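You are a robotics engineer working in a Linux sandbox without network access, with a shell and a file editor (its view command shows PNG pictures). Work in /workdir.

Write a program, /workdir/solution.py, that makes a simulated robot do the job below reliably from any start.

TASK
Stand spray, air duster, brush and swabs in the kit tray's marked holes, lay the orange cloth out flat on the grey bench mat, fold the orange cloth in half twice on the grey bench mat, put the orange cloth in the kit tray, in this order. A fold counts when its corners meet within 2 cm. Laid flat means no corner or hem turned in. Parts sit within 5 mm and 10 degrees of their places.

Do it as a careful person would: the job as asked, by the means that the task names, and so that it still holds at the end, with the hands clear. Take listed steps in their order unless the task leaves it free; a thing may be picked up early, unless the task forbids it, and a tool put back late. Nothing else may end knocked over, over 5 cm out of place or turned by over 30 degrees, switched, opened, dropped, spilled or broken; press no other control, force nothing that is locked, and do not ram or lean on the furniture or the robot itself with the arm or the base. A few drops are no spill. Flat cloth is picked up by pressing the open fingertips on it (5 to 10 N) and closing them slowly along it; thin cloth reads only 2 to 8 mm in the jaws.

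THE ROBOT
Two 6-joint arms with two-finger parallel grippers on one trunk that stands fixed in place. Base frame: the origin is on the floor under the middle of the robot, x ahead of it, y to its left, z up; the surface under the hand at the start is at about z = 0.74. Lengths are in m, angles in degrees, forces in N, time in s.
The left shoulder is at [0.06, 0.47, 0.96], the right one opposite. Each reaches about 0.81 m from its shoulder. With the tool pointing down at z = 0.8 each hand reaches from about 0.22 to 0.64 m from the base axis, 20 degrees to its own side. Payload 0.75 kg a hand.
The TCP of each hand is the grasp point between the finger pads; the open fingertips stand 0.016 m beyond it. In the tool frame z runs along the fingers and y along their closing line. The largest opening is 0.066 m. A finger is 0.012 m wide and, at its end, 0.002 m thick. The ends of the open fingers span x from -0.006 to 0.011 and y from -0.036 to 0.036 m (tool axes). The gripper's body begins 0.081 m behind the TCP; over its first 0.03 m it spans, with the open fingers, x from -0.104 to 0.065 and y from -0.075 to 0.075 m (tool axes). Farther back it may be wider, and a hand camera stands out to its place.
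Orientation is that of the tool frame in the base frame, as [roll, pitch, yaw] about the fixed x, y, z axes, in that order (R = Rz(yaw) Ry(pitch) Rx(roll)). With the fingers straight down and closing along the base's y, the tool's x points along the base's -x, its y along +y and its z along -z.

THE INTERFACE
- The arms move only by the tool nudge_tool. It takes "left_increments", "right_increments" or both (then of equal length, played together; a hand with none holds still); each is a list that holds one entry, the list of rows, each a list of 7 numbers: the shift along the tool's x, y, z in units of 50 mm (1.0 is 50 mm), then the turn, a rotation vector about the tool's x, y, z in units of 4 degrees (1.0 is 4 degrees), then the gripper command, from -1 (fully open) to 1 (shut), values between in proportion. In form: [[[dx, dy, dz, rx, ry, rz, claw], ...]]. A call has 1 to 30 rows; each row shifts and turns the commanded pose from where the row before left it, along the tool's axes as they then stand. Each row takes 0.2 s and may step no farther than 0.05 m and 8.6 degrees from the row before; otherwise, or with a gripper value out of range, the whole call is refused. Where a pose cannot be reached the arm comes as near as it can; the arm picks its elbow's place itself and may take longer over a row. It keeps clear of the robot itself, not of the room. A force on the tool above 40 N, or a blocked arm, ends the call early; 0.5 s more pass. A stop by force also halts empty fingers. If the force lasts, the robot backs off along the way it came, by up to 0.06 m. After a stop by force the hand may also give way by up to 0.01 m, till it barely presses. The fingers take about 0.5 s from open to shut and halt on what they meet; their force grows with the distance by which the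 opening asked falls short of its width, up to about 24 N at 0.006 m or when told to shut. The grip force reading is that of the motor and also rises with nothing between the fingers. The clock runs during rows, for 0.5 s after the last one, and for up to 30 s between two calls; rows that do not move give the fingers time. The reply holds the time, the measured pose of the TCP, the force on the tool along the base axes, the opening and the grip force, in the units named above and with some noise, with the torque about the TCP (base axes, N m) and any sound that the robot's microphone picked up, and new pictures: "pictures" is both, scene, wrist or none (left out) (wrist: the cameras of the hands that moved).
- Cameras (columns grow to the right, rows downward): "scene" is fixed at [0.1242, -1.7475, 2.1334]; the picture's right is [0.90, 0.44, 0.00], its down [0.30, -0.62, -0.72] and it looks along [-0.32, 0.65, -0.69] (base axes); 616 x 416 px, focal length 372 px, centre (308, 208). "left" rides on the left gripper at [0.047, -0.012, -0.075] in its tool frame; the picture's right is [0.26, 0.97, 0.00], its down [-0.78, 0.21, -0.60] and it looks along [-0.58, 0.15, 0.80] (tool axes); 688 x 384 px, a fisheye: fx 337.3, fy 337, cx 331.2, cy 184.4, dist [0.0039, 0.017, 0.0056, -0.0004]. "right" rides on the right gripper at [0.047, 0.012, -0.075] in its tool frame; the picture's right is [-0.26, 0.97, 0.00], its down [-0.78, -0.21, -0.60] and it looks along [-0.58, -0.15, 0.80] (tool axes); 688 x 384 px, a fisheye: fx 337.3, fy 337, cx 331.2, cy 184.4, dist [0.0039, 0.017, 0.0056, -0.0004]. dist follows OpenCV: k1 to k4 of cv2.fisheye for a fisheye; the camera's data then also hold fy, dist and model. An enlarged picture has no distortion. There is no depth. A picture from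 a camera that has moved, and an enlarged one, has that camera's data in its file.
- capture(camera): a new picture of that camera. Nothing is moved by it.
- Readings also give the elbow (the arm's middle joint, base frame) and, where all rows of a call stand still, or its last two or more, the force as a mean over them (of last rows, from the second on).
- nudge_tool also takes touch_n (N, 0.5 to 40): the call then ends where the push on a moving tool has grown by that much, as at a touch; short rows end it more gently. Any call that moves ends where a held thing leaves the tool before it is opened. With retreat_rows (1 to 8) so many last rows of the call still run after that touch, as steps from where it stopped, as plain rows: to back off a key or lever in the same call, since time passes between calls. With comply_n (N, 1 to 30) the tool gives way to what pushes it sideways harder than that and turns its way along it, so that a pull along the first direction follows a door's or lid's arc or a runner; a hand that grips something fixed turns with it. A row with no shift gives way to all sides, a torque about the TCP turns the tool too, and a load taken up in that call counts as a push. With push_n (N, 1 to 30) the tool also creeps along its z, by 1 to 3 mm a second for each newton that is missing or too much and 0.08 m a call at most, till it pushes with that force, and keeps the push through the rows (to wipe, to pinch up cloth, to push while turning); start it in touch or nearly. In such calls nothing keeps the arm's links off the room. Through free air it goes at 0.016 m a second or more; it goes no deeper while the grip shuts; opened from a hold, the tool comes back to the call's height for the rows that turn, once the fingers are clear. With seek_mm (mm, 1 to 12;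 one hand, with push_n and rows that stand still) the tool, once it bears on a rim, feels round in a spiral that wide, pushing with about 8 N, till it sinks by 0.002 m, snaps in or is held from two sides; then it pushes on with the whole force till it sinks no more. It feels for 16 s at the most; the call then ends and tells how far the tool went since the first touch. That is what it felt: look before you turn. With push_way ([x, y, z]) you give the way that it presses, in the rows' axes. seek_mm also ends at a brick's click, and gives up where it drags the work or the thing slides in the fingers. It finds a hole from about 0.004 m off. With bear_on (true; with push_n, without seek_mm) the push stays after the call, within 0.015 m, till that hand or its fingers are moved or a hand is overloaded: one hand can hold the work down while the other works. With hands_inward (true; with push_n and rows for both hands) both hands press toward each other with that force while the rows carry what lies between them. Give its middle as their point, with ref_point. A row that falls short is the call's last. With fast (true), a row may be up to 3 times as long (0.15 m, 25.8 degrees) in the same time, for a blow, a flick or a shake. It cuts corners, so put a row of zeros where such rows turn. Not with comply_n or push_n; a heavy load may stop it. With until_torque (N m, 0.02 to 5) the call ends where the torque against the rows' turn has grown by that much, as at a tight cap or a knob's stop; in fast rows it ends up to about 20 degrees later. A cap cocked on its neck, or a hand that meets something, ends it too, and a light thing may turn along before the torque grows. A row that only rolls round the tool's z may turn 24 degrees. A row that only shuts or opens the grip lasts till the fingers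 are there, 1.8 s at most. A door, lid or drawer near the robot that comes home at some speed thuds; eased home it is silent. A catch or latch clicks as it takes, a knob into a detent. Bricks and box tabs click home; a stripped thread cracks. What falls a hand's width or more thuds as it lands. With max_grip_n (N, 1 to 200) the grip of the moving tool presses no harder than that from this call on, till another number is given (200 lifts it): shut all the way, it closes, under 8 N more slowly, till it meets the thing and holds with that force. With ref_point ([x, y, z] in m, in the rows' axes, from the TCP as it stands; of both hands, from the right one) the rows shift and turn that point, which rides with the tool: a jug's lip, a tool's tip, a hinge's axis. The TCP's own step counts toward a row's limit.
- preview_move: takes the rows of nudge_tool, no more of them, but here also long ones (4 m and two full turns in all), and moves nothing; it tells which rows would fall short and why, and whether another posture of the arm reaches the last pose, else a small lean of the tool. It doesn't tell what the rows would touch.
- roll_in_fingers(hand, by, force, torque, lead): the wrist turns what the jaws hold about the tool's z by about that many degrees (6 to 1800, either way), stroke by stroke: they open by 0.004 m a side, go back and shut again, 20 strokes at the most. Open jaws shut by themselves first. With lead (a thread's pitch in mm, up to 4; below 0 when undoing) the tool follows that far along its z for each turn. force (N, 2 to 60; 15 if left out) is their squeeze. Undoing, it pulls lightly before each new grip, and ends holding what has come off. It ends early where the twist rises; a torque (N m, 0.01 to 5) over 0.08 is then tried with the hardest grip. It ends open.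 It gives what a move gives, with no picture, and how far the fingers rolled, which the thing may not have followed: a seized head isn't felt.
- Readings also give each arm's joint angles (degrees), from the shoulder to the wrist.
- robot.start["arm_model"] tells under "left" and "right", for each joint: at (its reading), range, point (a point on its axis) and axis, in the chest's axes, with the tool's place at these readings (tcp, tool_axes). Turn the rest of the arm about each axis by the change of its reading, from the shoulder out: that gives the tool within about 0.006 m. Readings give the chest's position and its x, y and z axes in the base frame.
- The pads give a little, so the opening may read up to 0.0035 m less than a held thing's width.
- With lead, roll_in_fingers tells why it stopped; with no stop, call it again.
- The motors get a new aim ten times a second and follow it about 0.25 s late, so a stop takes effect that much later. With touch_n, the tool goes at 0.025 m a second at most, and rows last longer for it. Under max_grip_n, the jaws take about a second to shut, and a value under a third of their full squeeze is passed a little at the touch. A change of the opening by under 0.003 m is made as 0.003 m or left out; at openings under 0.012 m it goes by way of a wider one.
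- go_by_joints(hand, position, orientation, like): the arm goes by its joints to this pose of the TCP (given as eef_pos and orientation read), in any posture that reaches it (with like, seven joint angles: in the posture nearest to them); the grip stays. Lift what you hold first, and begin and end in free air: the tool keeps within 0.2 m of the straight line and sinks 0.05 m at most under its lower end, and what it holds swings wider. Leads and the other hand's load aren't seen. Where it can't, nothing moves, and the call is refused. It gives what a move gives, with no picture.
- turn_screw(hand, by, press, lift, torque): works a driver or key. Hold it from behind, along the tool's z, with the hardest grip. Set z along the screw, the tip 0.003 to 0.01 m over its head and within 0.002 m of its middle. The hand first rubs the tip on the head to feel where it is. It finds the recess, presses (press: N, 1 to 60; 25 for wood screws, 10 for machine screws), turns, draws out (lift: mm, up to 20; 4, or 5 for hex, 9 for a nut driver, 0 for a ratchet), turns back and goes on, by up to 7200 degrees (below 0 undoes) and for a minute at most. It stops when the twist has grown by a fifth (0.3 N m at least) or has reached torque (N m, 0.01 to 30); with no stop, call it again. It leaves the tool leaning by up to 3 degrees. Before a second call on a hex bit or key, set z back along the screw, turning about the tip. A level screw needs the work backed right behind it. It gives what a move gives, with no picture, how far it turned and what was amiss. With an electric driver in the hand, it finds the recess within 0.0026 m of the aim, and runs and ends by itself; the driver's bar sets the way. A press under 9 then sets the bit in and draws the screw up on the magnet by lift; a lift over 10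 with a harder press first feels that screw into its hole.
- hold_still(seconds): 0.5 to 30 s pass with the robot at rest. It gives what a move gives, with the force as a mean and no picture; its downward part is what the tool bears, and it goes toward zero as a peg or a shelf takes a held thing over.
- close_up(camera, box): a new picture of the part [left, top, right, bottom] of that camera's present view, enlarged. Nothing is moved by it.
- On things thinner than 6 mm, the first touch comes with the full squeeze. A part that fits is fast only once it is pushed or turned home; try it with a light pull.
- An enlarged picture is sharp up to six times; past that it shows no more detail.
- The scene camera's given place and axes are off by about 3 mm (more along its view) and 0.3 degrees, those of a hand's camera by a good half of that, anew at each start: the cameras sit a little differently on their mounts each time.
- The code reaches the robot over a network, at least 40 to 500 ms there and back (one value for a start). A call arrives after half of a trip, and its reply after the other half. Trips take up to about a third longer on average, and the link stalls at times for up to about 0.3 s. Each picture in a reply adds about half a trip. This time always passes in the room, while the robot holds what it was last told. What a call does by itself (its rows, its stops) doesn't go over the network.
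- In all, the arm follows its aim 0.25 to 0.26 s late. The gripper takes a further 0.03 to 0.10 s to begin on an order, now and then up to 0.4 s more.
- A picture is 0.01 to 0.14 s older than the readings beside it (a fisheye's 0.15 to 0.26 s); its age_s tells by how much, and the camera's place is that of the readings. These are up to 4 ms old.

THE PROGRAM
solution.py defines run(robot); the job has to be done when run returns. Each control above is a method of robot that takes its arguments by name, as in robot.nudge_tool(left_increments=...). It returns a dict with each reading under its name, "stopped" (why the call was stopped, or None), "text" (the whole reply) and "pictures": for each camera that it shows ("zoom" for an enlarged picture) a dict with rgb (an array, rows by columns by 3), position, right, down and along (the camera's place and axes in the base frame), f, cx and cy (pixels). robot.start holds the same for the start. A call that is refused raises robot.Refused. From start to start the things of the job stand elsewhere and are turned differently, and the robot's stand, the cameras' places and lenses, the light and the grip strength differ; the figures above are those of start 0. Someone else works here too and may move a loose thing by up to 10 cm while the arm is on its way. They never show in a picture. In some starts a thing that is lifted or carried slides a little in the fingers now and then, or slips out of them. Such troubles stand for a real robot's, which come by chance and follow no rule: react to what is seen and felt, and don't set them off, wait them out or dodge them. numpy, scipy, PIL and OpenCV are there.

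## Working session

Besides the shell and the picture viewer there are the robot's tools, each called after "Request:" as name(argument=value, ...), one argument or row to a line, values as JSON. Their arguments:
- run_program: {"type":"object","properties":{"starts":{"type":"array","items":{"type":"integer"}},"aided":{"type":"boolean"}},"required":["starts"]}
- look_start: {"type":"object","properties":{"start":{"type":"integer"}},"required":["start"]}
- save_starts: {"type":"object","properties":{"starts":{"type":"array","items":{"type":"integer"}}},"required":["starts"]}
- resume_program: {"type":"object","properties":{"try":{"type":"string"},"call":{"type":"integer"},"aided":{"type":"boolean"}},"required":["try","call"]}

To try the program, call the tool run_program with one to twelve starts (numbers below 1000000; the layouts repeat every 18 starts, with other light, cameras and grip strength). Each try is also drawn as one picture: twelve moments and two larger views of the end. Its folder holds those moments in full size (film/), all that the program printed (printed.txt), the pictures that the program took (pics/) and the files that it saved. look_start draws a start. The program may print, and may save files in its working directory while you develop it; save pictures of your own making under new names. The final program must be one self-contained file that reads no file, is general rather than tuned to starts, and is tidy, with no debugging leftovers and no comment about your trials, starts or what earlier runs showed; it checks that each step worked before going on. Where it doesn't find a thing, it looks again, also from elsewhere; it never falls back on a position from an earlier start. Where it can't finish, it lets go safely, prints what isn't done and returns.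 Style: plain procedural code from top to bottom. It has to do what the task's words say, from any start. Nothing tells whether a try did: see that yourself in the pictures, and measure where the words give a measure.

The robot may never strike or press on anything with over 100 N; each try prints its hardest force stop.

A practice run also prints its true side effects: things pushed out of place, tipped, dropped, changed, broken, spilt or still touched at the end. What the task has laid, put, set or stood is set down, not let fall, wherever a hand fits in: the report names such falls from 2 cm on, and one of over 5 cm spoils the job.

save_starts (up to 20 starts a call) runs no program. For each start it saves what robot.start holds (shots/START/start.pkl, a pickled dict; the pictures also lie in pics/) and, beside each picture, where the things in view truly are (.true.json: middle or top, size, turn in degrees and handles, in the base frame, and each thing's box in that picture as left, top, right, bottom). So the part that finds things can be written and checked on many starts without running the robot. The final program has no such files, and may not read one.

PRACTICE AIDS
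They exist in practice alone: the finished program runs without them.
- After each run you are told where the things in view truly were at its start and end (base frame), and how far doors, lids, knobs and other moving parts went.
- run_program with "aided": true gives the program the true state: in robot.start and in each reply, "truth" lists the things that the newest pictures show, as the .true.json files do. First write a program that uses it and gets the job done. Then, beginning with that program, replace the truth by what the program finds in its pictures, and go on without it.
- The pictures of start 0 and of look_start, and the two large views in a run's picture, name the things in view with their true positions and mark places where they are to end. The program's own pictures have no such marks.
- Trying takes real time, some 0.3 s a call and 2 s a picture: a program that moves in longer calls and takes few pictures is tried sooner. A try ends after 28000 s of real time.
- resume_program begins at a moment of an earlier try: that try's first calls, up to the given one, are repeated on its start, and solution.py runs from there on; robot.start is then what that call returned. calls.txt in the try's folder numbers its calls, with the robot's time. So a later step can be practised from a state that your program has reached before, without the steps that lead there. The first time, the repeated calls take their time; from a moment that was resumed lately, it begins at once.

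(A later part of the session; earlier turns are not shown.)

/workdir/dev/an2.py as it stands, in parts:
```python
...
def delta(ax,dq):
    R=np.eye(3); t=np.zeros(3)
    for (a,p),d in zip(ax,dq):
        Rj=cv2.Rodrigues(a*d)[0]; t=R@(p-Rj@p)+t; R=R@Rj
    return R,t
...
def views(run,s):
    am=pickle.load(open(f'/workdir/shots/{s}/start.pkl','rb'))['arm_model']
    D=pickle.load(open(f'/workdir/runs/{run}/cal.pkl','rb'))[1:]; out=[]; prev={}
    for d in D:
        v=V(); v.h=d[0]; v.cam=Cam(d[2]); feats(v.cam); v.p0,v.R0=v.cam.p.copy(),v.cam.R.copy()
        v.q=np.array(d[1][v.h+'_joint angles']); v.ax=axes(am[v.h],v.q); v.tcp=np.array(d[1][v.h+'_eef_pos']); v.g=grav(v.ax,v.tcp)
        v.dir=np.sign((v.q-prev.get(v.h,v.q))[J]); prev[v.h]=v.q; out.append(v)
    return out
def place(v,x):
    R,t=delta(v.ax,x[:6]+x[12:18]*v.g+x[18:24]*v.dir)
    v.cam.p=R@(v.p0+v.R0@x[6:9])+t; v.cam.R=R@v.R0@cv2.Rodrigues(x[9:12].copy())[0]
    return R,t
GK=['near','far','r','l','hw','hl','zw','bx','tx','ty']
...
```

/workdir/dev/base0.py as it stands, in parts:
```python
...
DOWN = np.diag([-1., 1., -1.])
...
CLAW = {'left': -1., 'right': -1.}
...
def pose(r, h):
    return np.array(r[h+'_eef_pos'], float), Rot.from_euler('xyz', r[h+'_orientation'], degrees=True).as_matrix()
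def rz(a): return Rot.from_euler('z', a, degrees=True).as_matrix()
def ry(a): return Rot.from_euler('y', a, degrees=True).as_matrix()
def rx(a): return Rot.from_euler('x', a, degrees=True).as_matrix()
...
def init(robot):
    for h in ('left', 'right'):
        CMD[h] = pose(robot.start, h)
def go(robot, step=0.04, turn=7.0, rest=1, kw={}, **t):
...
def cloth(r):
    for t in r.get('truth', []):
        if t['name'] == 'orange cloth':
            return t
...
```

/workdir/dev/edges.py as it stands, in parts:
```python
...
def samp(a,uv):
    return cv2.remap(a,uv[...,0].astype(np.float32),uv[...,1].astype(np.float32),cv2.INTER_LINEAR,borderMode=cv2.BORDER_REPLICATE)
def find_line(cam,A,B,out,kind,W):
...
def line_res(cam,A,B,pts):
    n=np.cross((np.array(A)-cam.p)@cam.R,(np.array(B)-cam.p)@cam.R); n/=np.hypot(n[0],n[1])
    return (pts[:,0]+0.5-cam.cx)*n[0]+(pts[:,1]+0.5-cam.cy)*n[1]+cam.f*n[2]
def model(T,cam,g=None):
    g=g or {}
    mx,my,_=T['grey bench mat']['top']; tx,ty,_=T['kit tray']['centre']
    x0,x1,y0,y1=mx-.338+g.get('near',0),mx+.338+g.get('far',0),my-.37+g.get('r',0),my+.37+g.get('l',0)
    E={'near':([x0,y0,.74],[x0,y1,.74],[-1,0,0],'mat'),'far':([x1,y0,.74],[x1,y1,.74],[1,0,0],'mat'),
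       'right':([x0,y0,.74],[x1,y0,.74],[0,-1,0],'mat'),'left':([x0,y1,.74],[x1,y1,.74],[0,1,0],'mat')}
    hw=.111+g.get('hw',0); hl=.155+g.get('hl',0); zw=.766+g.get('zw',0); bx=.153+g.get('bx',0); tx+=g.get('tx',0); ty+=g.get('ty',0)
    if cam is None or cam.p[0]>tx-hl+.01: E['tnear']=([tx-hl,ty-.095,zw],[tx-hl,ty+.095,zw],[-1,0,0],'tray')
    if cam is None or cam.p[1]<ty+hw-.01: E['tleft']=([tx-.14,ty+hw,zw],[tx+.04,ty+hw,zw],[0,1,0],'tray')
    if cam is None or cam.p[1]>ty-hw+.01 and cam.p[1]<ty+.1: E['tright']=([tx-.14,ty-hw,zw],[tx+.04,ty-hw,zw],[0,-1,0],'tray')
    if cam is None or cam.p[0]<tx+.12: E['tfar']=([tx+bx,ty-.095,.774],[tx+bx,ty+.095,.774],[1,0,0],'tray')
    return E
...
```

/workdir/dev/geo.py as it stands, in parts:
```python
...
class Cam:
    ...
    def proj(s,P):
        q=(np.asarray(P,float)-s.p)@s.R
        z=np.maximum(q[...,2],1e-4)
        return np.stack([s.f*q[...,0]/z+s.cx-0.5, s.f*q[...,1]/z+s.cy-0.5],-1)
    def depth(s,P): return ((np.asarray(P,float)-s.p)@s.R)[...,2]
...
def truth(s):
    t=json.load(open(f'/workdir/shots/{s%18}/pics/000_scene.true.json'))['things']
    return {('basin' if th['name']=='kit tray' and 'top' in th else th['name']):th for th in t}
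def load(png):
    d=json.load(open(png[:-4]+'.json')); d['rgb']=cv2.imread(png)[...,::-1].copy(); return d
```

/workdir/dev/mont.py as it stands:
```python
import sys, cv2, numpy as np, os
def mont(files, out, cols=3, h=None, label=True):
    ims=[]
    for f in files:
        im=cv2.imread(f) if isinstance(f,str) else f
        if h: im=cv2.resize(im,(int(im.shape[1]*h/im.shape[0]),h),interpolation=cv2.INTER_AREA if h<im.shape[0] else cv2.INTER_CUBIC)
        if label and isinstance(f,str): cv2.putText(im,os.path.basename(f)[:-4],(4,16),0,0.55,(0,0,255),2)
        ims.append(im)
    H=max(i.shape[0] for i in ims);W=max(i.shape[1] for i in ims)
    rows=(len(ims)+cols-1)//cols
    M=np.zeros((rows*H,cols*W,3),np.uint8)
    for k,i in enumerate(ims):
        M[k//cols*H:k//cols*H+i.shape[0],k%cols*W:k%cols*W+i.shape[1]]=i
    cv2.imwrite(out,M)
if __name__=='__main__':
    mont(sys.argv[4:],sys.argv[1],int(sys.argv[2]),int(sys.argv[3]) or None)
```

```bash
cd /workdir; cat > dev/an3.py <<'E'
from an2 import *
s=int(sys.argv[1])
Vs=views(f'004_start{s}',s); T=truth(s); x=pickle.load(open(f'/workdir/dev/x{s}.pkl','rb'))
def part(x,v): return x[:24] if v.h=='left' else x[24:48]
names=['near','far','right','left','tnear','tleft','tright','tfar']
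print('    ',''.join('%12s'%n for n in names))
for i,v in enumerate(Vs):
    place(v,part(x,v)); E=model(T,v.cam,dict(zip(GK,x[48:]))); o=''
    for k in names:
        p=find_line(v.cam,*E[k],6) if k in E else None
        if p is None or len(p)<15: o+=' '*12; continue
        r=line_res(v.cam,*E[k][:2],p); n=len(r)//3
        o+='  %5.1f%5.1f'%(np.median(r[:n]),np.median(r[-n:]))
    if i%2==0: print('%2d %s'%(i,v.h[0]),o)
E
cd dev; python3 an3.py 6
```

```text
             near         far       right        left       tnear       tleft      tright        tfar
 0 r                -0.5 -0.6    0.1  0.3                            4.0  2.4   -0.2 -0.2    0.2 -0.1
 2 r     1.3  1.9   -0.5 -0.1   -1.0 -0.7    0.6  0.0                                                
 4 r    -0.4  0.2   -0.2  0.3   -1.1 -0.6                2.3  2.7                           -0.7 -0.4
 6 r    -0.7  1.8    0.4  0.0   -1.9 -0.3   -0.4 -0.3               -1.1  0.1                0.1  0.1
 8 r                -1.9 -2.1    2.0  0.4               -2.4 -3.0    6.6  5.0    3.3  2.6   -1.0 -1.5
10 r     0.0  0.6   -0.9 -0.3                0.0 -0.9                                       -2.1 -1.9
12 r     0.1 -0.2   -1.3 -1.7    0.4 -0.3                3.2  3.6    5.4  4.4    0.7  0.4            
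14 r                 0.4  0.1   -1.2 -1.1                            7.2  6.1    0.7 -0.0    0.6  0.5
16 r                 0.2  0.5               -2.3 -0.7                                       -1.3 -0.9
18 r    -0.9  0.2   -0.3  0.4                0.2 -0.2                                       -2.0 -1.8
20 r                 0.2 -0.0   -0.3 -0.1                                                   -0.8 -1.0
22 r                -0.4 -0.1   -2.3 -1.4   -0.2 -0.7                                       -2.2 -1.9
24 r                 1.1  0.4    3.5  1.7                                                    3.8  3.3
26 l                -0.3 -0.2               -0.2  0.0                                                
28 l    -0.4 -0.2   -0.1  0.2   -0.1 -0.1   -0.2  0.0                                       -0.0  0.2
30 l                -0.1  0.1   -0.4 -0.6   -0.0  0.2                                        0.1  0.2
32 l    -2.4 -2.4   -0.7 -0.4   -0.8 -0.7   -0.2  0.3   -2.4 -2.3                                    
34 l     0.1  0.5   -0.3  0.5               -0.6 -0.2   -0.2 -0.1                                    
36 l                 0.3  0.7               -0.4 -0.2                                                
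38 l    -0.1  0.2                            0.2  0.3                                        0.9  1.0
40 l     0.1  0.1   -0.2  0.2    0.0 -0.2   -0.1  0.3                                        0.0  0.2
42 l     0.2 -0.0   -0.2  0.1               -0.4 -0.1                                                
44 l     0.2  0.1    0.4  0.4                0.3  0.0                                                
46 l                -0.8 -0.1    0.8  0.7    0.1  0.4                                        3.5  3.6
48 l    -0.2  0.0   -0.0  0.1               -0.2 -0.0                                                
50 l                -0.3  0.2   -0.0 -0.1    0.1  0.5                                        2.0  2.4
```

```bash
cd /workdir/dev; cat > an4.py <<'E'
from an2 import *
# geometry study: holes + mat edges + block far edge, with per-view slack
G0=dict(far=0,l=0,bx=.153,hx0=.1195,hx1=.1195,hx2=.1195,hx3=.1195,hy0=.0786,hy1=.0222,hy2=-.0322,hy3=-.0804,r0=.017,r1=.0205,r2=.0105,r3=.014,hz=.774,mz=.74,bl=.108,br=-.108,bn=.073)
K=list(G0)
def pts(T,g,name,t):
    mx,my,_=T['grey bench mat']['top']; tx,ty,_=T['kit tray']['centre']; t=np.asarray(t)[:,None]
    x0,x1,y0,y1=mx-.338,mx+.338+g['far'],my-.37,my+.37+g['l']; z=.74; hz=g['hz']
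    if name[0]=='h':
        i=name[1]; N=np.hstack([np.cos(t*2*np.pi),np.sin(t*2*np.pi),0*t])
        return np.array([tx+g['hx'+i],ty+g['hy'+i],hz])+g['r'+i]*N,N,np.cross([0,0,1],N)
    A,B,N={'near':([x0,y0,z],[x0,y1,z],[-1,0,0]),'far':([x1,y0,z],[x1,y1,z],[1,0,0]),'right':([x0,y0,z],[x1,y0,z],[0,-1,0]),'left':([x0,y1,z],[x1,y1,z],[0,1,0]),
      'tfar':([tx+g['bx'],ty-.095,hz],[tx+g['bx'],ty+.095,hz],[1,0,0]),'tleft':([tx+.085,ty+g['bl'],hz],[tx+.145,ty+g['bl'],hz],[0,1,0]),'tright':([tx+.085,ty+g['br'],hz],[tx+.145,ty+g['br'],hz],[0,-1,0]),
      'tnear':([tx+g['bn'],ty-.095,hz],[tx+g['bn'],ty+.095,hz],[-1,0,0])}[name]
    A,B=np.array(A),np.array(B)
    return A+(B-A)*t,np.tile(N,(len(t),1)),np.tile((B-A)/np.linalg.norm(B-A),(len(t),1))
def measure(cam,T,g,name,W):
    t=np.arange(24)/24 if name[0]=='h' else np.linspace(0,1,40 if name[0]!='t' else 16 if name in('tfar','tnear') else 6)
    P,N,Tn=pts(T,g,name,t); uv=cam.proj(P); tg=cam.proj(P+Tn*1e-3)-uv; tg/=np.linalg.norm(tg,axis=1)[:,None]+1e-12
    n=np.c_[-tg[:,1],tg[:,0]]; n*=np.sign(((cam.proj(P+N*1e-3)-uv)*n).sum(1))[:,None]
    ss=np.arange(-W-5,W+5.1,.5); tt=np.arange(-1,1.1,1) if name[0]=='h' else np.arange(-4,4.1,1)
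    Gd=uv[:,None,None]+ss[None,:,None,None]*n[:,None,None]+tt[None,None,:,None]*tg[:,None,None]
    S=lambda a: samp(a,Gd.reshape(len(t),-1,2)).reshape(Gd.shape[:3]).mean(2)
    gr=S(cam.grey); bright=np.percentile(cam.grey,75)
    if name[0] in 'ht':
        r=gaussian_filter1d(S(cam.lum),1.2,axis=1,order=1)*2/0.08
        if name=='tnear': r=-r*(gr.min(1)>0.13*bright)[:,None]*(cam.p[0]<P[0,0]-.02)
        elif name[0]=='t': r*=(np.roll(gr,-6,1)>0.55*bright)&(np.roll(gr,5,1)>0.3*bright)&((cam.p-P[0])@N[0]<-.03)
        else: r*=(np.roll(gr,-4,1)>0.3*bright)&(np.roll(gr,-4,1)<0.8*bright)&(gr[:,-1].min()>0.27*bright)
    else:
        r=-gaussian_filter1d(S(cam.chroma),1.5,axis=1,order=1)*2/0.03
        r*=(np.roll(gr,7,1)>0.45*bright)&(np.roll(gr,-2,1)>0.45*bright)
    r=r[:,10:-10]; k=r.argmax(1); j=np.arange(len(k)); ok=(k>0)&(k<r.shape[1]-1)&(r[j,k]>.6)&(cam.depth(P)>.04)&(uv>8).all(1)&(uv<680).all(1)
    k=np.clip(k,1,r.shape[1]-2); ok&=(r[j,k-1]>0)&(r[j,k+1]>0); d=.5*(r[j,k-1]-r[j,k+1])/(r[j,k-1]-2*r[j,k]+r[j,k+1]-1e-9)
    u=uv+n*(ss[10]+(k+d)*.5)[:,None]
    if name[0]=='h' and ok.sum()<12: ok[:]=False
    return t[ok],u[ok],n[ok]
NAMES=['near','far','right','left','tfar','tleft','tright','tnear','h0','h1','h2','h3']
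starts=(6,0,15); ALL=[]; X={}
for s in starts:
    x=pickle.load(open(f'x{s}.pkl','rb')); X[s,'left']=x[:24].copy(); X[s,'right']=x[24:48].copy()
    for v in views(f'004_start{s}',s): v.s=s; v.T=truth(s); v.tw=np.zeros(6); ALL.append(v)
keys=list(X); g=dict(G0); NX=24*6+len(K)
sig=np.r_[np.tile(np.r_[[0.05]*6,[0.002]*3,[0.003]*3,[0.005]*6,[0.003]*6],6),[.003]*len(K)]
def place2(v):
    x=X[v.s,v.h]; R,t=delta(v.ax,x[:6]+x[12:18]*v.g+x[18:24]*v.dir+v.tw)
    v.cam.p=R@(v.p0+v.R0@x[6:9])+t; v.cam.R=R@v.R0@cv2.Rodrigues(x[9:12].copy())[0]
for W,fs,sl in ((6,2,.001),(5,1.5,.003),(4,1,.005),(3,.5,.005),(2,.4,.005)):
    for v in ALL:
        place2(v); v.obs={n:measure(v.cam,v.T,g,n,W) for n in NAMES}; v.obs={n:o for n,o in v.obs.items() if len(o[0])>2}
    for it in range(4):
        x=np.r_[np.concatenate([X[k] for k in keys]),[g[k]-G0[k] for k in K]]
        H=np.diag(1/sig**2); b=-x/sig**2; keep=[]; allr={}
        for v in ALL:
            place2(v)
            if not v.obs: continue
            c=v.cam; PP=lambda g: np.vstack([pts(v.T,g,n,o[0])[0] for n,o in v.obs.items()])
            P=PP(g); u=np.vstack([o[1] for o in v.obs.values()]); n=np.vstack([o[2] for o in v.obs.values()])
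            r=((c.proj(P)-u)*n).sum(1); q=(P-c.p)@c.R
            i=0
            for nm,o in v.obs.items(): allr.setdefault(nm,[]).extend(r[i:i+len(o[0])]); i+=len(o[0])
            gc=c.f*np.c_[n/q[:,2:],-(n*q[:,:2]).sum(1)/q[:,2]**2]; Gw=gc@c.R.T
            Jq=np.stack([-(np.cross(a,P-p)*Gw).sum(1) for a,p in v.ax],1)
            Jf=np.zeros((len(r),NX)); o=24*keys.index((v.s,v.h))
            Jf[:,o:o+24]=np.c_[Jq,-gc,-np.cross(q,gc),Jq*v.g,Jq*v.dir]
            if it==0: v.dP=[(PP({**g,k:g[k]+1e-3})-P)/1e-3 for k in K]
            Jf[:,144:]=np.stack([(d*Gw).sum(1) for d in v.dP],1)
            w=1/(1+(r/fs)**2)/0.6**2
            Hv=Jq.T@(Jq*w[:,None])+np.eye(6)/sl**2; bv=-Jq.T@(w*r)-v.tw/sl**2; C=Jf.T@(Jq*w[:,None]); Hi=np.linalg.inv(Hv)
            H+=Jf.T@(Jf*w[:,None])-C@Hi@C.T; b+=-Jf.T@(w*r)-C@Hi@bv; keep.append((v,Hi,bv,C)); v.sd=np.sqrt(np.diag(Hi))
        dx=np.linalg.solve(H,b)
        for i,k in enumerate(keys): X[k]+=dx[24*i:24*i+24]
        for i,k in enumerate(K): g[k]+=dx[144+i]
        for v,Hi,bv,C in keep: v.tw=v.tw+Hi@(bv-C.T@dx)
    print(W,{k:(len(r),round(float(np.median(np.abs(r))),2)) for k,r in allr.items()})
sd=np.sqrt(np.diag(np.linalg.inv(H)))
print({k:round(float(v)*1000,1) for k,v in g.items()})
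for i,k in enumerate(keys):
    x=X[k]; print(k,'dq',np.degrees(x[:6]).round(2),'cam',(x[6:9]*1000).round(1),np.degrees(x[9:12]).round(2),'flex',np.degrees(x[12:18]).round(2),'back',np.degrees(x[18:24]).round(2))
    print('    slack rms',np.degrees(np.sqrt(np.mean([v.tw**2 for v in ALL if (v.s,v.h)==k],0))).round(2))
print('sd',np.degrees(sd[24:48]).round(2))
for v in ALL[:26]:
    if v.obs: print(np.degrees(v.tw).round(2),np.degrees(v.sd).round(2),v.dir,v.g.round(1))
pickle.dump((X,g,[(v.s,v.h,v.cam.p,v.cam.R) for v in ALL]),open('ba.pkl','wb'))
E
time python3 an4.py
```

```text
6 {'far': (3502, 0.17), 'right': (1441, 0.24), 'left': (2091, 0.17), 'tfar': (1242, 0.15), 'tleft': (123, 0.59), 'tright': (315, 0.35), 'tnear': (1099, 0.33), 'h0': (1172, 0.41), 'h1': (1160, 0.3), 'h2': (1276, 0.34), 'h3': (1075, 0.3), 'near': (680, 0.21)}
5 {'far': (3497, 0.12), 'right': (1497, 0.16), 'left': (2123, 0.11), 'tfar': (1334, 0.13), 'tleft': (148, 0.59), 'tright': (350, 0.21), 'tnear': (1200, 0.17), 'h0': (1680, 0.25), 'h1': (1630, 0.22), 'h2': (1711, 0.27), 'h3': (1423, 0.24), 'near': (702, 0.15)}
4 {'far': (3495, 0.11), 'right': (1489, 0.14), 'left': (2166, 0.09), 'tfar': (1318, 0.09), 'tleft': (148, 0.57), 'tright': (358, 0.17), 'tnear': (1236, 0.12), 'h0': (1829, 0.22), 'h1': (1707, 0.2), 'h2': (1777, 0.24), 'h3': (1484, 0.22), 'near': (750, 0.12)}
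3 {'far': (3495, 0.11), 'right': (1489, 0.13), 'left': (2243, 0.08), 'tfar': (1310, 0.06), 'tleft': (148, 0.44), 'tright': (359, 0.13), 'tnear': (1239, 0.1), 'h0': (1908, 0.2), 'h1': (1732, 0.19), 'h2': (1805, 0.22), 'h3': (1494, 0.19), 'near': (791, 0.11)}
2 {'far': (3498, 0.1), 'right': (1489, 0.13), 'left': (2324, 0.08), 'tfar': (1295, 0.06), 'tleft': (108, 0.18), 'tright': (348, 0.13), 'tnear': (1238, 0.08), 'h0': (1958, 0.19), 'h1': (1759, 0.19), 'h2': (1827, 0.21), 'h3': (1488, 0.18), 'near': (830, 0.1)}
{'far': 5.0, 'l': 1.8, 'bx': 151.8, 'hx0': 116.5, 'hx1': 116.5, 'hx2': 116.6, 'hx3': 116.6, 'hy0': 78.8, 'hy1': 23.0, 'hy2': -30.9, 'hy3': -78.8, 'r0': 16.1, 'r1': 19.5, 'r2': 9.4, 'r3': 12.9, 'hz': 774.4, 'mz': 740.0, 'bl': 108.1, 'br': -106.1, 'bn': 72.3}
(6, 'left') dq [-0.47 -0.42  0.45  0.91 -1.1   1.22] cam [-1.  -1.9  2.4] [-0.05  0.14  0.1 ] flex [ 0.   -0.02  0.04  0.1   0.07 -0.  ] back [-0.03  0.04  0.   -0.02 -0.01 -0.02]
    slack rms [0.06 0.07 0.06 0.09 0.07 0.09]
(6, 'right') dq [-0.15  2.35 -3.41 -2.3   4.26  1.45] cam [0.7 1.2 4. ] [-0.04 -0.01 -0.02] flex [ 0.   -0.09  0.28 -0.14 -0.13  0.  ] back [-0.19 -0.07  0.02 -0.   -0.01 -0.02]
    slack rms [0.25 0.12 0.2  0.2  0.29 0.35]
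(0, 'left') dq [-0.48 -3.33  3.16  2.87 -5.07  1.79] cam [ 2.  -4.1 -1.3] [ 0.16 -0.06 -0.06] flex [ 0.    0.07 -0.    0.38  0.09 -0.  ] back [ 0.03 -0.01 -0.09  0.03 -0.08 -0.06]
    slack rms [0.21 0.2  0.12 0.19 0.22 0.24]
(0, 'right') dq [-0.84  1.26 -1.24  0.42  1.8  -2.25] cam [0.3 0.3 2.7] [-0.09 -0.07 -0.05] flex [ 0.   -0.08  0.13 -0.14  0.02 -0.  ] back [-0.12 -0.03 -0.02  0.   -0.   -0.  ]
    slack rms [0.17 0.07 0.12 0.16 0.17 0.19]
(15, 'left') dq [ 0.94  0.46 -0.37 -3.19  0.04  3.46] cam [ 0.1 -0.3  0.9] [0.04 0.03 0.01] flex [ 0.   -0.03  0.12  0.06 -0.08  0.  ] back [-0.09 -0.02  0.    0.03  0.03 -0.03]
    slack rms [0.11 0.11 0.06 0.06 0.12 0.15]
(15, 'right') dq [-1.18  1.37 -2.51  1.99  2.18 -2.21] cam [-0.5  1.2 -0.5] [-0.01  0.05  0.02] flex [ 0.   -0.07  0.28 -0.14 -0.   -0.  ] back [-0.06 -0.1  -0.07  0.03  0.04 -0.03]
    slack rms [0.16 0.16 0.15 0.16 0.19 0.21]
sd [0.08 0.34 0.97 0.11 0.18 0.2  0.03 0.04 0.04 0.09 0.13 0.15 0.29 0.04 0.21 0.22 0.23 0.29 0.06 0.07 0.07 0.06 0.06 0.06]
[ 0.31  0.29 -0.28 -0.18  0.17  0.42] [0.05 0.04 0.08 0.07 0.09 0.1 ] [0. 0. 0. 0. 0. 0.] [ 0.   6.6  4.3 -0.1  0.2 -0. ]
[ 0.2   0.03  0.02  0.08 -0.31  0.03] [0.07 0.12 0.14 0.1  0.13 0.13] [ 1. -1.  1. -1.  1.  1.] [0.  6.3 4.3 0.3 0.1 0. ]
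[ 0.06 -0.03 -0.03  0.12  0.14  0.14] [0.08 0.13 0.21 0.09 0.12 0.1 ] [ 1.  1. -1.  1.  1.  1.] [ 0.   9.9  4.7  0.1  0.3 -0. ]
[ 0.44 -0.02  0.    0.04 -0.22  0.64] [0.05 0.08 0.17 0.1  0.14 0.1 ] [-1. -1.  1. -1. -1. -1.] [ 0.   9.9  4.9  0.1  0.5 -0. ]
[ 0.06 -0.09  0.03 -0.04 -0.01 -0.04] [0.08 0.1  0.14 0.08 0.1  0.1 ] [ 1. -1.  1.  1.  1.  1.] [ 0.   7.   4.5  0.   0.2 -0. ]
[-0.53  0.05  0.54  0.35 -0.52 -0.55] [0.08 0.05 0.08 0.07 0.07 0.11] [-1. -1.  1.  1. -1. -1.] [ 0.   4.3  4.7 -0.2  0.3 -0. ]
[-0.48 -0.13  0.49  0.38 -0.3  -0.66] [0.06 0.06 0.1  0.06 0.08 0.08] [ 1.  1. -1. -1.  1.  1.] [ 0.   6.   4.8  0.   0.4 -0. ]
[-0.2  -0.09  0.03 -0.34  0.31 -0.18] [0.07 0.06 0.11 0.06 0.08 0.08] [ 1.  1. -1. -1.  1.  1.] [ 0.   7.4  4.3  0.  -0.1 -0. ]
[ 0.19  0.03 -0.16 -0.05 -0.05  0.51] [0.1  0.12 0.17 0.11 0.12 0.11] [-1.  1. -1. -1.  1.  1.] [ 0.   8.4  4.4  0.1  0.  -0. ]
[ 0.28  0.08 -0.25 -0.22  0.13  0.09] [0.06 0.08 0.12 0.08 0.11 0.1 ] [ 1.  1.  1. -1. -1. -1.] [ 0.   8.3  4.3  0.2 -0.  -0. ]
[-0.22 -0.01  0.05 -0.02  0.69 -0.11] [0.05 0.05 0.09 0.06 0.07 0.08] [ 1.  1. -1.  1. -1. -1.] [ 0.   8.8  4.5 -0.2  0.2  0. ]
[ 0.28  0.03 -0.03 -0.08 -0.02  0.55] [0.06 0.07 0.16 0.09 0.15 0.11] [-1. -1. -1. -1.  1.  1.] [ 0.   8.4  4.7 -0.1  0.3  0. ]
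[ 0.08 -0.08  0.11 -0.19 -0.28  0.46] [0.13 0.09 0.12 0.07 0.09 0.14] [-1. -1.  1. -1.  1. -1.] [ 0.   5.3  4.3  0.  -0.1  0. ]
[ 0.17  0.2  -0.06  0.28 -0.03 -0.26] [0.09 0.16 0.21 0.13 0.21 0.15] [ 1.  1. -1. -1. -1. -1.] [ 0.  10.5  4.8  0.2  0.4 -0. ]
[-0.   -0.1  -0.05 -0.05  0.17  0.23] [0.05 0.09 0.1  0.09 0.13 0.12] [-1. -1.  1.  1.  1.  1.] [ 0.   7.4  4.1  0.1  0.1 -0. ]
[-0.24  0.08  0.26 -0.27 -0.42  0.11] [0.08 0.05 0.08 0.05 0.07 0.1 ] [-1. -1.  1.  1.  1. -1.] [ 0.   4.   4.4 -0.1  0.1  0. ]
[-0.    0.01  0.03  0.38  0.17 -0.32] [0.07 0.12 0.18 0.09 0.11 0.09] [ 1.  1. -1. -1. -1.  1.] [0.  9.6 4.8 0.2 0.4 0. ]
[-0.46 -0.29 -0.04 -0.02  0.18 -0.43] [0.07 0.1  0.17 0.07 0.13 0.08] [-1. -1.  1. -1.  1. -1.] [ 0.   8.5  4.2  0.3 -0.  -0. ]
[-0.07 -0.04 -0.1   0.24  0.58 -0.14] [0.06 0.13 0.19 0.07 0.11 0.08] [ 1.  1. -1.  1. -1.  1.] [ 0.  10.3  4.7 -0.   0.3  0. ]
[-0.1  -0.15 -0.05  0.01  0.16 -0.46] [0.09 0.13 0.22 0.07 0.14 0.08] [ 1.  1.  1. -1.  1.  1.] [ 0.   9.9  4.3  0.3 -0.  -0. ]
[-0.04  0.13 -0.28 -0.24 -0.16  0.09] [0.04 0.12 0.16 0.07 0.12 0.1 ] [-1. -1.  1. -1. -1.  1.] [ 0.   8.7  4.1  0.5 -0.2  0. ]
[-0.1  -0.04 -0.04 -0.11  0.02 -0.36] [0.06 0.1  0.19 0.06 0.12 0.07] [ 1.  1. -1.  1.  1. -1.] [ 0.   9.3  4.5  0.4  0.  -0. ]
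[-0.15 -0.08 -0.09 -0.21  0.22 -0.37] [0.07 0.1  0.19 0.06 0.12 0.06] [ 1.  1. -1.  1.  1.  1.] [ 0.   9.6  4.4  0.3 -0.  -0. ]
[ 0.27  0.22 -0.29  0.04 -0.3   0.3 ] [0.04 0.06 0.11 0.1  0.1  0.1 ] [-1. -1.  1. -1. -1.  1.] [ 0.   8.8  4.5  0.4  0.2 -0. ]
[ 0.14  0.    0.15  0.16 -0.38  0.24] [0.06 0.05 0.09 0.11 0.09 0.13] [-1. -1.  1.  1. -1. -1.] [0.  6.9 4.5 0.2 0.4 0. ]
[ 0.12  0.02  0.02 -0.1   0.12  0.09] [0.08 0.11 0.15 0.07 0.09 0.09] [ 1.  1. -1.  1.  1.  1.] [0.  8.2 4.5 0.1 0.1 0. ]
real	0m26.285s
user	0m29.798s
sys	0m0.895s
```

```bash
cd /workdir/dev; cat >> an4.py <<'E'
OUT=[]
for v,Hi,bv,C in keep:
    x=X[v.s,v.h]; L=np.linalg.inv(Hi)-np.eye(6)/sl**2
    OUT.append(dict(s=v.s,h=v.h,q=v.q[J],ax=v.ax,g=v.g,dir=v.dir,tcp=v.tcp,p0=v.p0,R0=v.R0,p=v.cam.p,R=v.cam.R,L=L,e=x[:6]+x[12:18]*v.g+x[18:24]*v.dir+v.tw,mount=x[6:12]))
pickle.dump(OUT,open('ba2.pkl','wb'))
E
sed -i 's/(4,1,.005),(3,.5,.005),(2,.4,.005))/(4,1,.005),(3,.5,.012),(2,.4,.012))/' an4.py; python3 an4.py | sed -n 6p
cat > an5.py <<'E'
from an2 import *
O=pickle.load(open('ba2.pkl','rb'))
def jac(o):
    return np.array([np.r_[np.cross(a,o['tcp']-p),a] for a,p in o['ax']]).T
def sk(v): return np.array([[0,-v[2],v[1]],[v[2],0,-v[0]],[-v[1],v[0],0]])
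def basis(o,m):
    Jm=jac(o); Ji=np.linalg.inv(Jm); q=np.radians(o['q']); B=[]
    d=o['tcp']-o['p0']; R=o['R0']
    B.append(Ji@np.vstack([R,0*R])*.002); B.append(Ji@np.vstack([-sk(d)@R,R])*.003)
    if 'off' in m: B.append(np.eye(6)*.05)
    if 'small' in m: B.append(np.eye(6)*.005)
    if 'flex' in m: B.append(np.diag(o['g'])*.003)
    if 'back' in m: B.append(np.diag(o['dir'])*.003)
    if 'scale' in m: B.append(np.diag(q-np.radians([45,15,85,0,75,45]))*.02)
    if 'null' in m:
        Jp=Jm[:3]; B.append((np.eye(6)-np.linalg.pinv(Jp)@Jp)*.05)
    if 'rot' in m: B.append(Ji[:,3:]*.05)
    if 'trans' in m: B.append(Ji[:,:3]*.005)
    if 'lin' in m:
        for k in range(3): B.append(Ji*np.array([.02]*3+[.1]*3)*(o['tcp'][k]-[.4,.1 if o['h']=='left' else -.1,1][k]))
    if 'wr' in m:
        a=o['ax'][5][0]; B.append(Ji[:,:3]@a[:,None]*.003)
    return np.hstack(B)
for m in ('off','off flex','off flex back','off flex scale','null small','null off','null off flex','null off flex back','rot small','rot small flex','rot off flex','rot off flex back','rot off trans flex','rot off lin','null rot off flex'):
    res=[]
    for key in sorted({(o['s'],o['h']) for o in O}):
        S=[o for o in O if (o['s'],o['h'])==key]; best=[]
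        for sl in np.radians([.02,.04,.07,.1,.15,.22,.3]):
            Bs=[basis(o,m.split()) for o in S]; n=Bs[0].shape[1]; H=np.eye(n); b=np.zeros(n); c=0
            for o,B in zip(S,Bs):
                e=o['e']+B[:,:6]@(o['mount']/np.array([.002]*3+[.003]*3))
                C=np.linalg.inv(o['L']+np.eye(6)*10)+np.eye(6)*sl**2; Wt=np.linalg.inv(C)
                H+=B.T@Wt@B; b+=B.T@Wt@e; c+=e@Wt@e+np.linalg.slogdet(C)[1]
            best.append((c-b@np.linalg.solve(H,b)+np.linalg.slogdet(H)[1],np.degrees(sl)))
        res.append(min(best))
    print('%-22s'%m,'%.0f'%sum(r[0] for r in res),' '.join('%.0f/%.2f'%r for r in res))
E
python3 an5.py
```

```text
{'far': 5.5, 'l': 2.6, 'bx': 152.1, 'hx0': 116.8, 'hx1': 116.8, 'hx2': 116.9, 'hx3': 116.8, 'hy0': 78.9, 'hy1': 23.1, 'hy2': -30.8, 'hy3': -78.7, 'r0': 16.1, 'r1': 19.5, 'r2': 9.4, 'r3': 12.9, 'hz': 774.4, 'mz': 740.0, 'bl': 108.2, 'br': -106.0, 'bn': 72.6}
off                    -8437 -1121/0.30 -1436/0.15 -1580/0.04 -1372/0.30 -1438/0.10 -1489/0.22
off flex               -8491 -1120/0.30 -1447/0.15 -1609/0.04 -1378/0.30 -1438/0.10 -1499/0.22
off flex back          -8441 -1115/0.30 -1445/0.15 -1582/0.04 -1378/0.30 -1429/0.10 -1493/0.22
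off flex scale         -8483 -1123/0.30 -1456/0.15 -1609/0.02 -1385/0.30 -1423/0.10 -1487/0.22
null small             -8319 -1070/0.30 -1441/0.15 -1602/0.04 -1320/0.30 -1396/0.15 -1491/0.22
null off               -8461 -1116/0.30 -1439/0.15 -1606/0.04 -1371/0.30 -1431/0.10 -1498/0.15
null off flex          -8481 -1115/0.30 -1443/0.15 -1604/0.04 -1374/0.30 -1434/0.10 -1512/0.15
null off flex back     -8446 -1110/0.30 -1443/0.15 -1579/0.04 -1376/0.30 -1428/0.10 -1510/0.15
rot small              -7692 -902/0.30 -1419/0.15 -1552/0.04 -1188/0.30 -1231/0.15 -1398/0.22
rot small flex         -7765 -943/0.30 -1418/0.15 -1579/0.04 -1203/0.30 -1226/0.15 -1396/0.22
rot off flex           -8521 -1139/0.30 -1470/0.15 -1591/0.04 -1394/0.30 -1422/0.10 -1506/0.15
rot off flex back      -8476 -1133/0.30 -1471/0.10 -1566/0.04 -1391/0.22 -1413/0.10 -1503/0.15
rot off trans flex     -9363 -1250/0.15 -1671/0.04 -1669/0.02 -1705/0.04 -1417/0.10 -1650/0.07
rot off lin            -8897 -1176/0.22 -1547/0.07 -1584/0.02 -1499/0.10 -1384/0.10 -1706/0.04
null rot off flex      -8516 -1145/0.30 -1460/0.15 -1596/0.02 -1388/0.30 -1418/0.10 -1509/0.15
```

```bash
cd /workdir/dev; python3 - <<'E'
s=open('an5.py').read()
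s=s.replace("    if 'lin' in m:","    if 'T' in m: B.append(Ji[:,:3]*.02)\n    if 'tool' in m: B.append(Ji@np.vstack([R,0*R])*.01)\n    if 'brot' in m: B.append(Ji@np.vstack([-sk(o['tcp']-o['ax'][1][1]),np.eye(3)])[:,:2]*.02)\n    if 'lin' in m:")
a=s.index("for m in ("); b=s.index("\n",a)
s=s[:a]+"for m in ('off T','off T flex','off T flex back','off T flex brot','off T flex rot','off T flex tool','off T flex scale','off T flex null','off T flex lin'):"+s[b:]
s=s.replace("np.degrees(sl)))","np.degrees(sl),tuple(np.linalg.solve(H,b))))").replace("'%.0f/%.2f'%r ","'%.0f/%.2f'%r[:2] ")
s+="""    if m=='off T flex':
        for r in res:
            x=np.array(r[2]); print('   mount',(x[:3]*2).round(1),np.degrees(x[3:6]*.003).round(2),'off',np.degrees(x[6:12]*.05).round(1),'flex',np.degrees(x[12:18]*.003).round(2),'T',(x[18:21]*20).round(1))
"""
open('an5.py','w').write(s)
E
python3 an5.py
```

```text
off T                  -9376 -1246/0.15 -1659/0.04 -1669/0.02 -1718/0.04 -1429/0.10 -1655/0.07
off T flex             -9350 -1248/0.15 -1650/0.04 -1666/0.02 -1710/0.04 -1425/0.10 -1651/0.07
   mount [-1.3 -0.5  0.7] [0.33 0.   0.01] off [-0.9 -1.3  0.7  2.8 -4.4  1.3] flex [ 0.   -0.    0.02  0.3  -0.12  0.  ] T [-13.    5.2  -2.7]
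   mount [-1.   0.5  0.9] [-0.05 -0.04 -0.03] off [-0.1 -0.7  1.1  0.2  1.7 -1.5] flex [ 0.    0.01 -0.08  0.01 -0.03 -0.  ] T [ 9.7  2.3 -2.7]
   mount [-1.5  0.1  3.2] [-0.02  0.18  0.14] off [-0.3 -0.6  0.5  0.9 -0.8  1.4] flex [ 0.    0.01 -0.07  0.12  0.06  0.  ] T [-1.2  1.6 -1.5]
   mount [-1.7  1.1 -0.1] [ 0.1  -0.    0.02] off [ 0.7 -0.3  0.1 -2.7  3.9  2.5] flex [ 0.   -0.01  0.04 -0.08 -0.08 -0.  ] T [14.8  5.1 -4. ]
   mount [ 0.9 -0.3  0.6] [ 0.03  0.01 -0.01] off [ 0.9  0.2 -0.3 -3.2  0.4  3.4] flex [ 0.   -0.03  0.08  0.04 -0.07  0.  ] T [ 1.5 -1.1 -1.9]
   mount [ 0.3  2.1 -2.3] [0.06 0.07 0.06] off [-0.4 -0.  -1.   1.7  2.5 -1.4] flex [ 0.   -0.02  0.13 -0.02 -0.15 -0.  ] T [ 8.1 -1.1 -4.5]
off T flex back        -9224 -1234/0.15 -1628/0.04 -1634/0.02 -1683/0.04 -1415/0.10 -1630/0.07
off T flex brot        -9456 -1255/0.15 -1663/0.04 -1668/0.02 -1701/0.04 -1422/0.10 -1748/0.02
off T flex rot         -9340 -1251/0.15 -1667/0.04 -1661/0.02 -1706/0.04 -1409/0.10 -1645/0.07
off T flex tool        -9300 -1240/0.15 -1641/0.04 -1659/0.02 -1701/0.04 -1415/0.10 -1644/0.07
off T flex scale       -9260 -1241/0.15 -1641/0.04 -1644/0.02 -1698/0.04 -1406/0.10 -1629/0.07
off T flex null        -9328 -1253/0.15 -1641/0.04 -1650/0.02 -1715/0.04 -1418/0.10 -1652/0.07
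off T flex lin         -9433 -1223/0.15 -1696/0.02 -1614/0.02 -1777/0.02 -1389/0.10 -1733/0.02
```

```bash
cd /workdir/dev; python3 - <<'E'
s=open('an4.py').read()
s=s.replace("G0=dict(far=0,l=0,","G0=dict(far=0,l=0,near=0,r=0,").replace("mx-.338,mx+.338+g['far'],my-.37,","mx-.338+g['near'],mx+.338+g['far'],my-.37+g['r'],")
s=s.replace("bx=.153,hx0=.1195,hx1=.1195,hx2=.1195,hx3=.1195,hy0=.0786,hy1=.0222,hy2=-.0322,hy3=-.0804","bx=.152,hx0=.117,hx1=.117,hx2=.117,hx3=.117,hy0=.0786,hy1=.0229,hy2=-.031,hy3=-.079")
# replace backlash slots by base translation and rotation
s=s.replace("X[s,'left']=x[:24].copy(); X[s,'right']=x[24:48].copy()","x[18:24]=0; x[42:48]=0; X[s,'left']=x[:24].copy(); X[s,'right']=x[24:48].copy()")
s=s.replace("[0.005]*6,[0.003]*6]","[0.001]*6,[0.015]*3,[0.005,0.005,1e-5]]")
s=s.replace("R,t=delta(v.ax,x[:6]+x[12:18]*v.g+x[18:24]*v.dir+v.tw)\n","R,t=delta(v.ax,x[:6]+x[12:18]*v.g+v.tw); Rb=cv2.Rodrigues(x[21:24].copy())[0]; S=v.ax[1][1]; R=Rb@R; t=Rb@(t-S)+S+x[18:21]\n")
s=s.replace("Jq*v.g,Jq*v.dir]","Jq*v.g,-Gw,-np.cross(P-v.ax[1][1],Gw)]")
s=s.replace("'back',np.degrees(x[18:24]).round(2)","'T',(x[18:21]*1000).round(1),np.degrees(x[21:23]).round(2)")
s=s.replace("((6,2,.001),(5,1.5,.003),(4,1,.005),(3,.5,.012),(2,.4,.012))","((6,2,.001),(6,2,.001),(5,1.5,.002),(4,1,.002),(3,.5,.002),(2,.4,.002))")
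s=s[:s.index("for v in ALL[:26]:")]+"pickle.dump((X,g,[(v.s,v.h,v.cam.p,v.cam.R) for v in ALL]),open('ba.pkl','wb'))\n"
open('an6.py','w').write(s)
E
python3 an6.py | tail -n +6
```

```text
2 {'far': (3496, 0.11), 'right': (1491, 0.13), 'left': (2327, 0.08), 'tfar': (1292, 0.07), 'tleft': (105, 0.17), 'tright': (348, 0.11), 'tnear': (1237, 0.08), 'h0': (1977, 0.19), 'h1': (1773, 0.19), 'h2': (1827, 0.21), 'h3': (1487, 0.18), 'near': (821, 0.11)}
{'far': 5.0, 'l': 2.6, 'near': -1.2, 'r': -1.1, 'bx': 151.7, 'hx0': 116.3, 'hx1': 116.2, 'hx2': 116.3, 'hx3': 116.3, 'hy0': 78.4, 'hy1': 22.4, 'hy2': -31.8, 'hy3': -79.8, 'r0': 16.1, 'r1': 19.6, 'r2': 9.5, 'r3': 13.0, 'hz': 774.4, 'mz': 740.0, 'bl': 107.7, 'br': -107.2, 'bn': 71.9}
(6, 'left') dq [-0.39 -0.84  0.24  0.82 -0.74  1.31] cam [-1.6 -0.2  2. ] [-0.13  0.14  0.1 ] flex [ 0.    0.01 -0.01 -0.   -0.    0.  ] T [-2.1  1.  -2.3] [0.05 0.32]
    slack rms [0.03 0.03 0.02 0.03 0.03 0.03]
(6, 'right') dq [ 0.65 -0.5   0.15 -2.74  4.08  2.44] cam [-1.8  0.7  0.1] [0.05 0.02 0.04] flex [ 0.   -0.    0.   -0.01 -0.01 -0.  ] T [13.3  5.2 -3.6] [-0.02  0.28]
    slack rms [0.03 0.04 0.03 0.05 0.06 0.05]
(0, 'left') dq [-0.97 -1.58  0.3   2.69 -4.38  1.34] cam [-1.1  0.9 -1.2] [ 0.17  0.02 -0.01] flex [ 0.    0.02  0.    0.03  0.   -0.  ] T [-16.8   4.8  -3.1] [0.27 0.7 ]
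    slack rms [0.06 0.07 0.03 0.05 0.07 0.07]
(0, 'right') dq [-0.23 -0.76  0.62  0.14  1.84 -1.56] cam [-0.9  0.2  0.4] [-0.1  -0.04 -0.01] flex [ 0.    0.01 -0.01 -0.01 -0.01 -0.  ] T [ 8.3  1.9 -2.1] [-0.08  0.27]
    slack rms [0.04 0.04 0.03 0.05 0.04 0.04]
(15, 'left') dq [ 0.96 -0.14  0.2  -2.97  0.3   3.42] cam [ 1.6 -0.1  0.7] [ 0.01  0.02 -0.01] flex [ 0. -0.  0. -0. -0.  0.] T [ 1.4 -1.5 -1.3] [ 0.16 -0.07]
    slack rms [0.08 0.08 0.03 0.06 0.08 0.08]
(15, 'right') dq [-0.41 -0.5  -0.59  1.4   2.57 -1.36] cam [ 0.2  1.5 -1.9] [-0.03  0.06  0.04] flex [ 0.    0.01  0.   -0.01 -0.02 -0.  ] T [ 6.1 -1.2 -3.5] [0.1  0.54]
    slack rms [0.04 0.04 0.03 0.03 0.05 0.04]
sd [0.07 0.2  0.28 0.11 0.11 0.19 0.02 0.02 0.03 0.05 0.11 0.14 0.06 0.02 0.05 0.05 0.05 0.06 0.07 0.07 0.05 0.09 0.11 0.  ]
```

```bash
cd /workdir
cat >> dev/base0.py <<'E'
LOGF = open('log.txt', 'w')
def log(*a):
    print(*[np.round(x, 3).tolist() if isinstance(x, np.ndarray) else x for x in a], file=LOGF, flush=True)
def film(robot, c=(0.4, 0.0, 0.88), half=0.25, tag=''):
    s = robot.start['pictures'].get('scene') or film.s
    d = np.array(c) - s['position']; z = d @ s['along']
    u, v = s['cx'] + s['f']*(d@s['right'])/z, s['cy'] + s['f']*(d@s['down'])/z
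    w = s['f']*half/z
    r = robot.close_up(camera='scene', box=[float(max(0, u-w*1.48)), float(max(0, v-w)), float(min(616, u+w*1.48)), float(min(416, v+w))])
    t = cloth(r)
    if t: log(tag, 'cloth', t['own_corners'], t['lies_open'], t['top_z'])
    return r
def grip(robot, h, w, n=4, **kw):
    c0, c1 = CLAW[h], 1 - 2*w/0.066
    CLAW[h] = c1
    r = robot.nudge_tool(**{h+'_increments': [[[0,0,0,0,0,0,float(c)] for c in np.linspace(c0, c1, n+1)[1:]] + [[0,0,0,0,0,0,float(c1)]]*2]}, **kw)
    log('grip', h, w, r[h+'_width'], r[h+'_grip_force'], pose(r, h)[0], r.get(h+'_mean force'), r['stopped'])
    return r
E
cat dev/base0.py - > solution.py <<'E'
def run(robot):
    init(robot)
    c = np.array(cloth(robot.start)['own_corners']); mid = np.array(cloth(robot.start)['centre'])
    go(robot, left=([0.3, 0.3, 1.05], DOWN))
    p = c[2].copy(); d = mid - p; d[2] = 0; d /= np.linalg.norm(d); p += d*0.03
    yaw = np.degrees(np.arctan2(d[1], d[0])) - 90
    R = rz(yaw) @ DOWN
    log('yaw', yaw, p)
    r = go(robot, right=([p[0], p[1], 0.86], R), kw=dict(pictures='wrist'))
    grip(robot, 'right', 0.04)
    r = go(robot, right=([p[0], p[1], 0.78], R), rest=3, kw=dict(pictures='wrist'))
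    log(pose(r, 'right')[0], r['right_mean force'])
    for z in np.arange(0.775, 0.735, -0.005):
        r = go(robot, right=([p[0], p[1], z], R), rest=3)
        log(z, pose(r, 'right')[0], r['right_mean force'], r['right_moment'])
        if r['right_mean force'][2] > 7: break
    robot.capture(camera='right')
    film(robot, (p[0], p[1], 0.78), 0.1, 'pressed')
    grip(robot, 'right', 0.0, 10, pictures='wrist')
    film(robot, (p[0], p[1], 0.78), 0.1, 'closed')
    r = go(robot, right=([p[0], p[1], 0.82], R), step=0.02, kw=dict(pictures='wrist'))
    film(robot, (p[0], p[1], 0.80), 0.15, 'lift1')
    r = go(robot, right=([0.40, -0.03, 1.0], R), step=0.03, kw=dict(pictures='wrist'))
    film(robot, tag='lift2')
    r = go(robot, right=([0.36, -0.03, 1.2], rx(50) @ DOWN), step=0.03, rest=5, kw=dict(pictures='wrist'))
    log(pose(r, 'right')[0], r['right_mean force'], r['right_width'])
    film(robot, (0.38, 0, 1.0), 0.3, tag='lift3')
    r = go(robot, left=([0.36, 0.25, 1.0], rz(-90) @ ry(-50) @ DOWN), rest=2)
    log(pose(r, 'left')[0], r['left_joint angles'], r['text'][:300])
    robot.close_up(camera='left', box=[50, 0, 620, 100])
    film(robot, (0.38, 0, 1.0), 0.3, tag='lift3')
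    r = go(robot, left=([0.3, 0.35, 1.05], DOWN), rest=2)
    r = go(robot, right=([0.33, -0.03, 1.15], rx(45) @ DOWN), rest=0)
    r = go(robot, right=([0.55, -0.03, 0.80], rx(20) @ DOWN), step=0.03, rest=2)
    film(robot, tag='laid')
    robot.close_up(camera='left', box=[50, 0, 620, 100])
E
```

```text
(no output)
```

Request:
run_program(
  starts=[10],
  aided=true,
)

```text
start 10: the program ran to its end; ended at 40 s after 28 calls; force stops 0; side effects: none; picture: runs/005_start10/film.png
truly, at the start (base frame, m): screen spray bottle middle [0.268, 0.224, 0.795], turned 24.0 degrees; air duster can middle [0.538, 0.24, 0.802], turned -37.0 degrees; keyboard brush middle [0.233, 0.14, 0.788], turned -90.0 degrees; swab tube middle [0.422, 0.248, 0.783], turned -153.0 degrees; orange cloth middle [0.395, 0.029, 0.759], its own corners [[0.296, 0.049, 0.743], [0.389, 0.005, 0.743], [0.47, -0.102, 0.743], [0.463, 0.167, 0.743]], 35% lying open; grey bench mat top [0.484, -0.048, 0.74], turned -90.0 degrees; kit tray top [0.315, -0.29, 0.744], turned -90.0 degrees; kit tray middle [0.355, -0.29, 0.757], turned -90.0 degrees
truly, at the end (base frame, m): screen spray bottle middle [0.268, 0.224, 0.795], turned 24.0 degrees; air duster can middle [0.538, 0.24, 0.802], turned -37.0 degrees; keyboard brush middle [0.233, 0.14, 0.788], turned -90.0 degrees; swab tube middle [0.422, 0.248, 0.783], turned -153.0 degrees; orange cloth middle [0.395, 0.028, 0.759], its own corners [[0.296, 0.049, 0.743], [0.389, 0.005, 0.742], [0.469, -0.098, 0.743], [0.463, 0.167, 0.743]], 35% lying open; grey bench mat top [0.484, -0.048, 0.74], turned -90.0 degrees; kit tray top [0.315, -0.29, 0.744], turned -90.0 degrees; kit tray middle [0.355, -0.29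, 0.757], turned -90.0 degrees
```

```bash
cd /workdir; R=$(ls -d runs/*_start10 | tail -1); cat $R/log.txt | cut -c1-300; python3 dev/mont.py dev/m.png 4 330 $(ls $R/pics/*.png | tail -n +4)
```

```text
yaw 29.791960809364653 [0.455, -0.076, 0.743]
grip right 0.04 0.04 0.1 [0.455, -0.077, 0.862] [-3.46, -3.57, -0.07] None
[0.458, -0.074, 0.786] [0.52, 0.16, 0.66]
0.775 [0.458, -0.074, 0.782] [0.55, 0.58, 1.07] [-0.05, 0.04, 0.02]
0.77 [0.457, -0.074, 0.774] [-0.82, -0.91, 1.19] [-0.04, 0.03, 0.0]
0.765 [0.457, -0.074, 0.77] [-0.37, -0.68, 1.29] [-0.04, 0.07, -0.01]
0.76 [0.457, -0.074, 0.765] [-1.05, -0.94, 1.49] [-0.06, 0.04, 0.03]
0.755 [0.458, -0.074, 0.761] [-0.06, -0.24, 2.25] [-0.04, 0.05, -0.01]
0.75 [0.458, -0.073, 0.76] [-3.0, -3.2, 8.15] [0.03, 0.12, 0.05]
pressed cloth [[0.296, 0.049, 0.743], [0.389, 0.005, 0.742], [0.47, -0.102, 0.741], [0.463, 0.167, 0.743]] 0.35 0.797
grip right 0.0 0.0184 2.7 [0.458, -0.071, 0.759] [-1.34, -1.37, 7.49] stopped in row 5 (right hand): the held thing left the tool; the commanded pose is now the measured one
closed cloth [[0.296, 0.049, 0.743], [0.389, 0.005, 0.742], [0.464, -0.089, 0.741], [0.463, 0.167, 0.743]] 0.35 0.797
lift1 cloth [[0.296, 0.049, 0.743], [0.389, 0.005, 0.742], [0.469, -0.098, 0.743], [0.463, 0.167, 0.743]] 0.35 0.797
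lift2 cloth [[0.296, 0.049, 0.743], [0.389, 0.005, 0.742], [0.469, -0.098, 0.743], [0.463, 0.167, 0.743]] 0.35 0.797
[0.36, -0.031, 1.202] [3.82, 3.2, 2.38] 0.0
lift3 cloth [[0.296, 0.049, 0.743], [0.389, 0.005, 0.742], [0.469, -0.098, 0.743], [0.463, 0.167, 0.743]] 0.35 0.797
[0.358, 0.249, 0.997] [12.8, -3.8, 0.0, 121.1, 56.4, 63.8, -104.2] time_s: 31.4
left_eef_pos: [0.3575, 0.2491, 0.9973]
left_orientation: [-179.4, 50.0, 90.4]
left_wrist_force: [-2.7, 0.3, -0.1]
left_mean force: [-2.49, 0.22, -0.59]
left_moment: [0.05, -0.09, 0.05]
left_width: 0.066
left_grip_force: 0.1
left_joint angles: [12.8, -3.8, 0.0, 121.1, 56.4, 63.8, -104.2]
lift3 cloth [[0.296, 0.049, 0.743], [0.389, 0.005, 0.742], [0.469, -0.098, 0.743], [0.463, 0.167, 0.743]] 0.35 0.797
laid cloth [[0.296, 0.049, 0.743], [0.389, 0.005, 0.742], [0.469, -0.098, 0.743], [0.463, 0.167, 0.743]] 0.35 0.797
```

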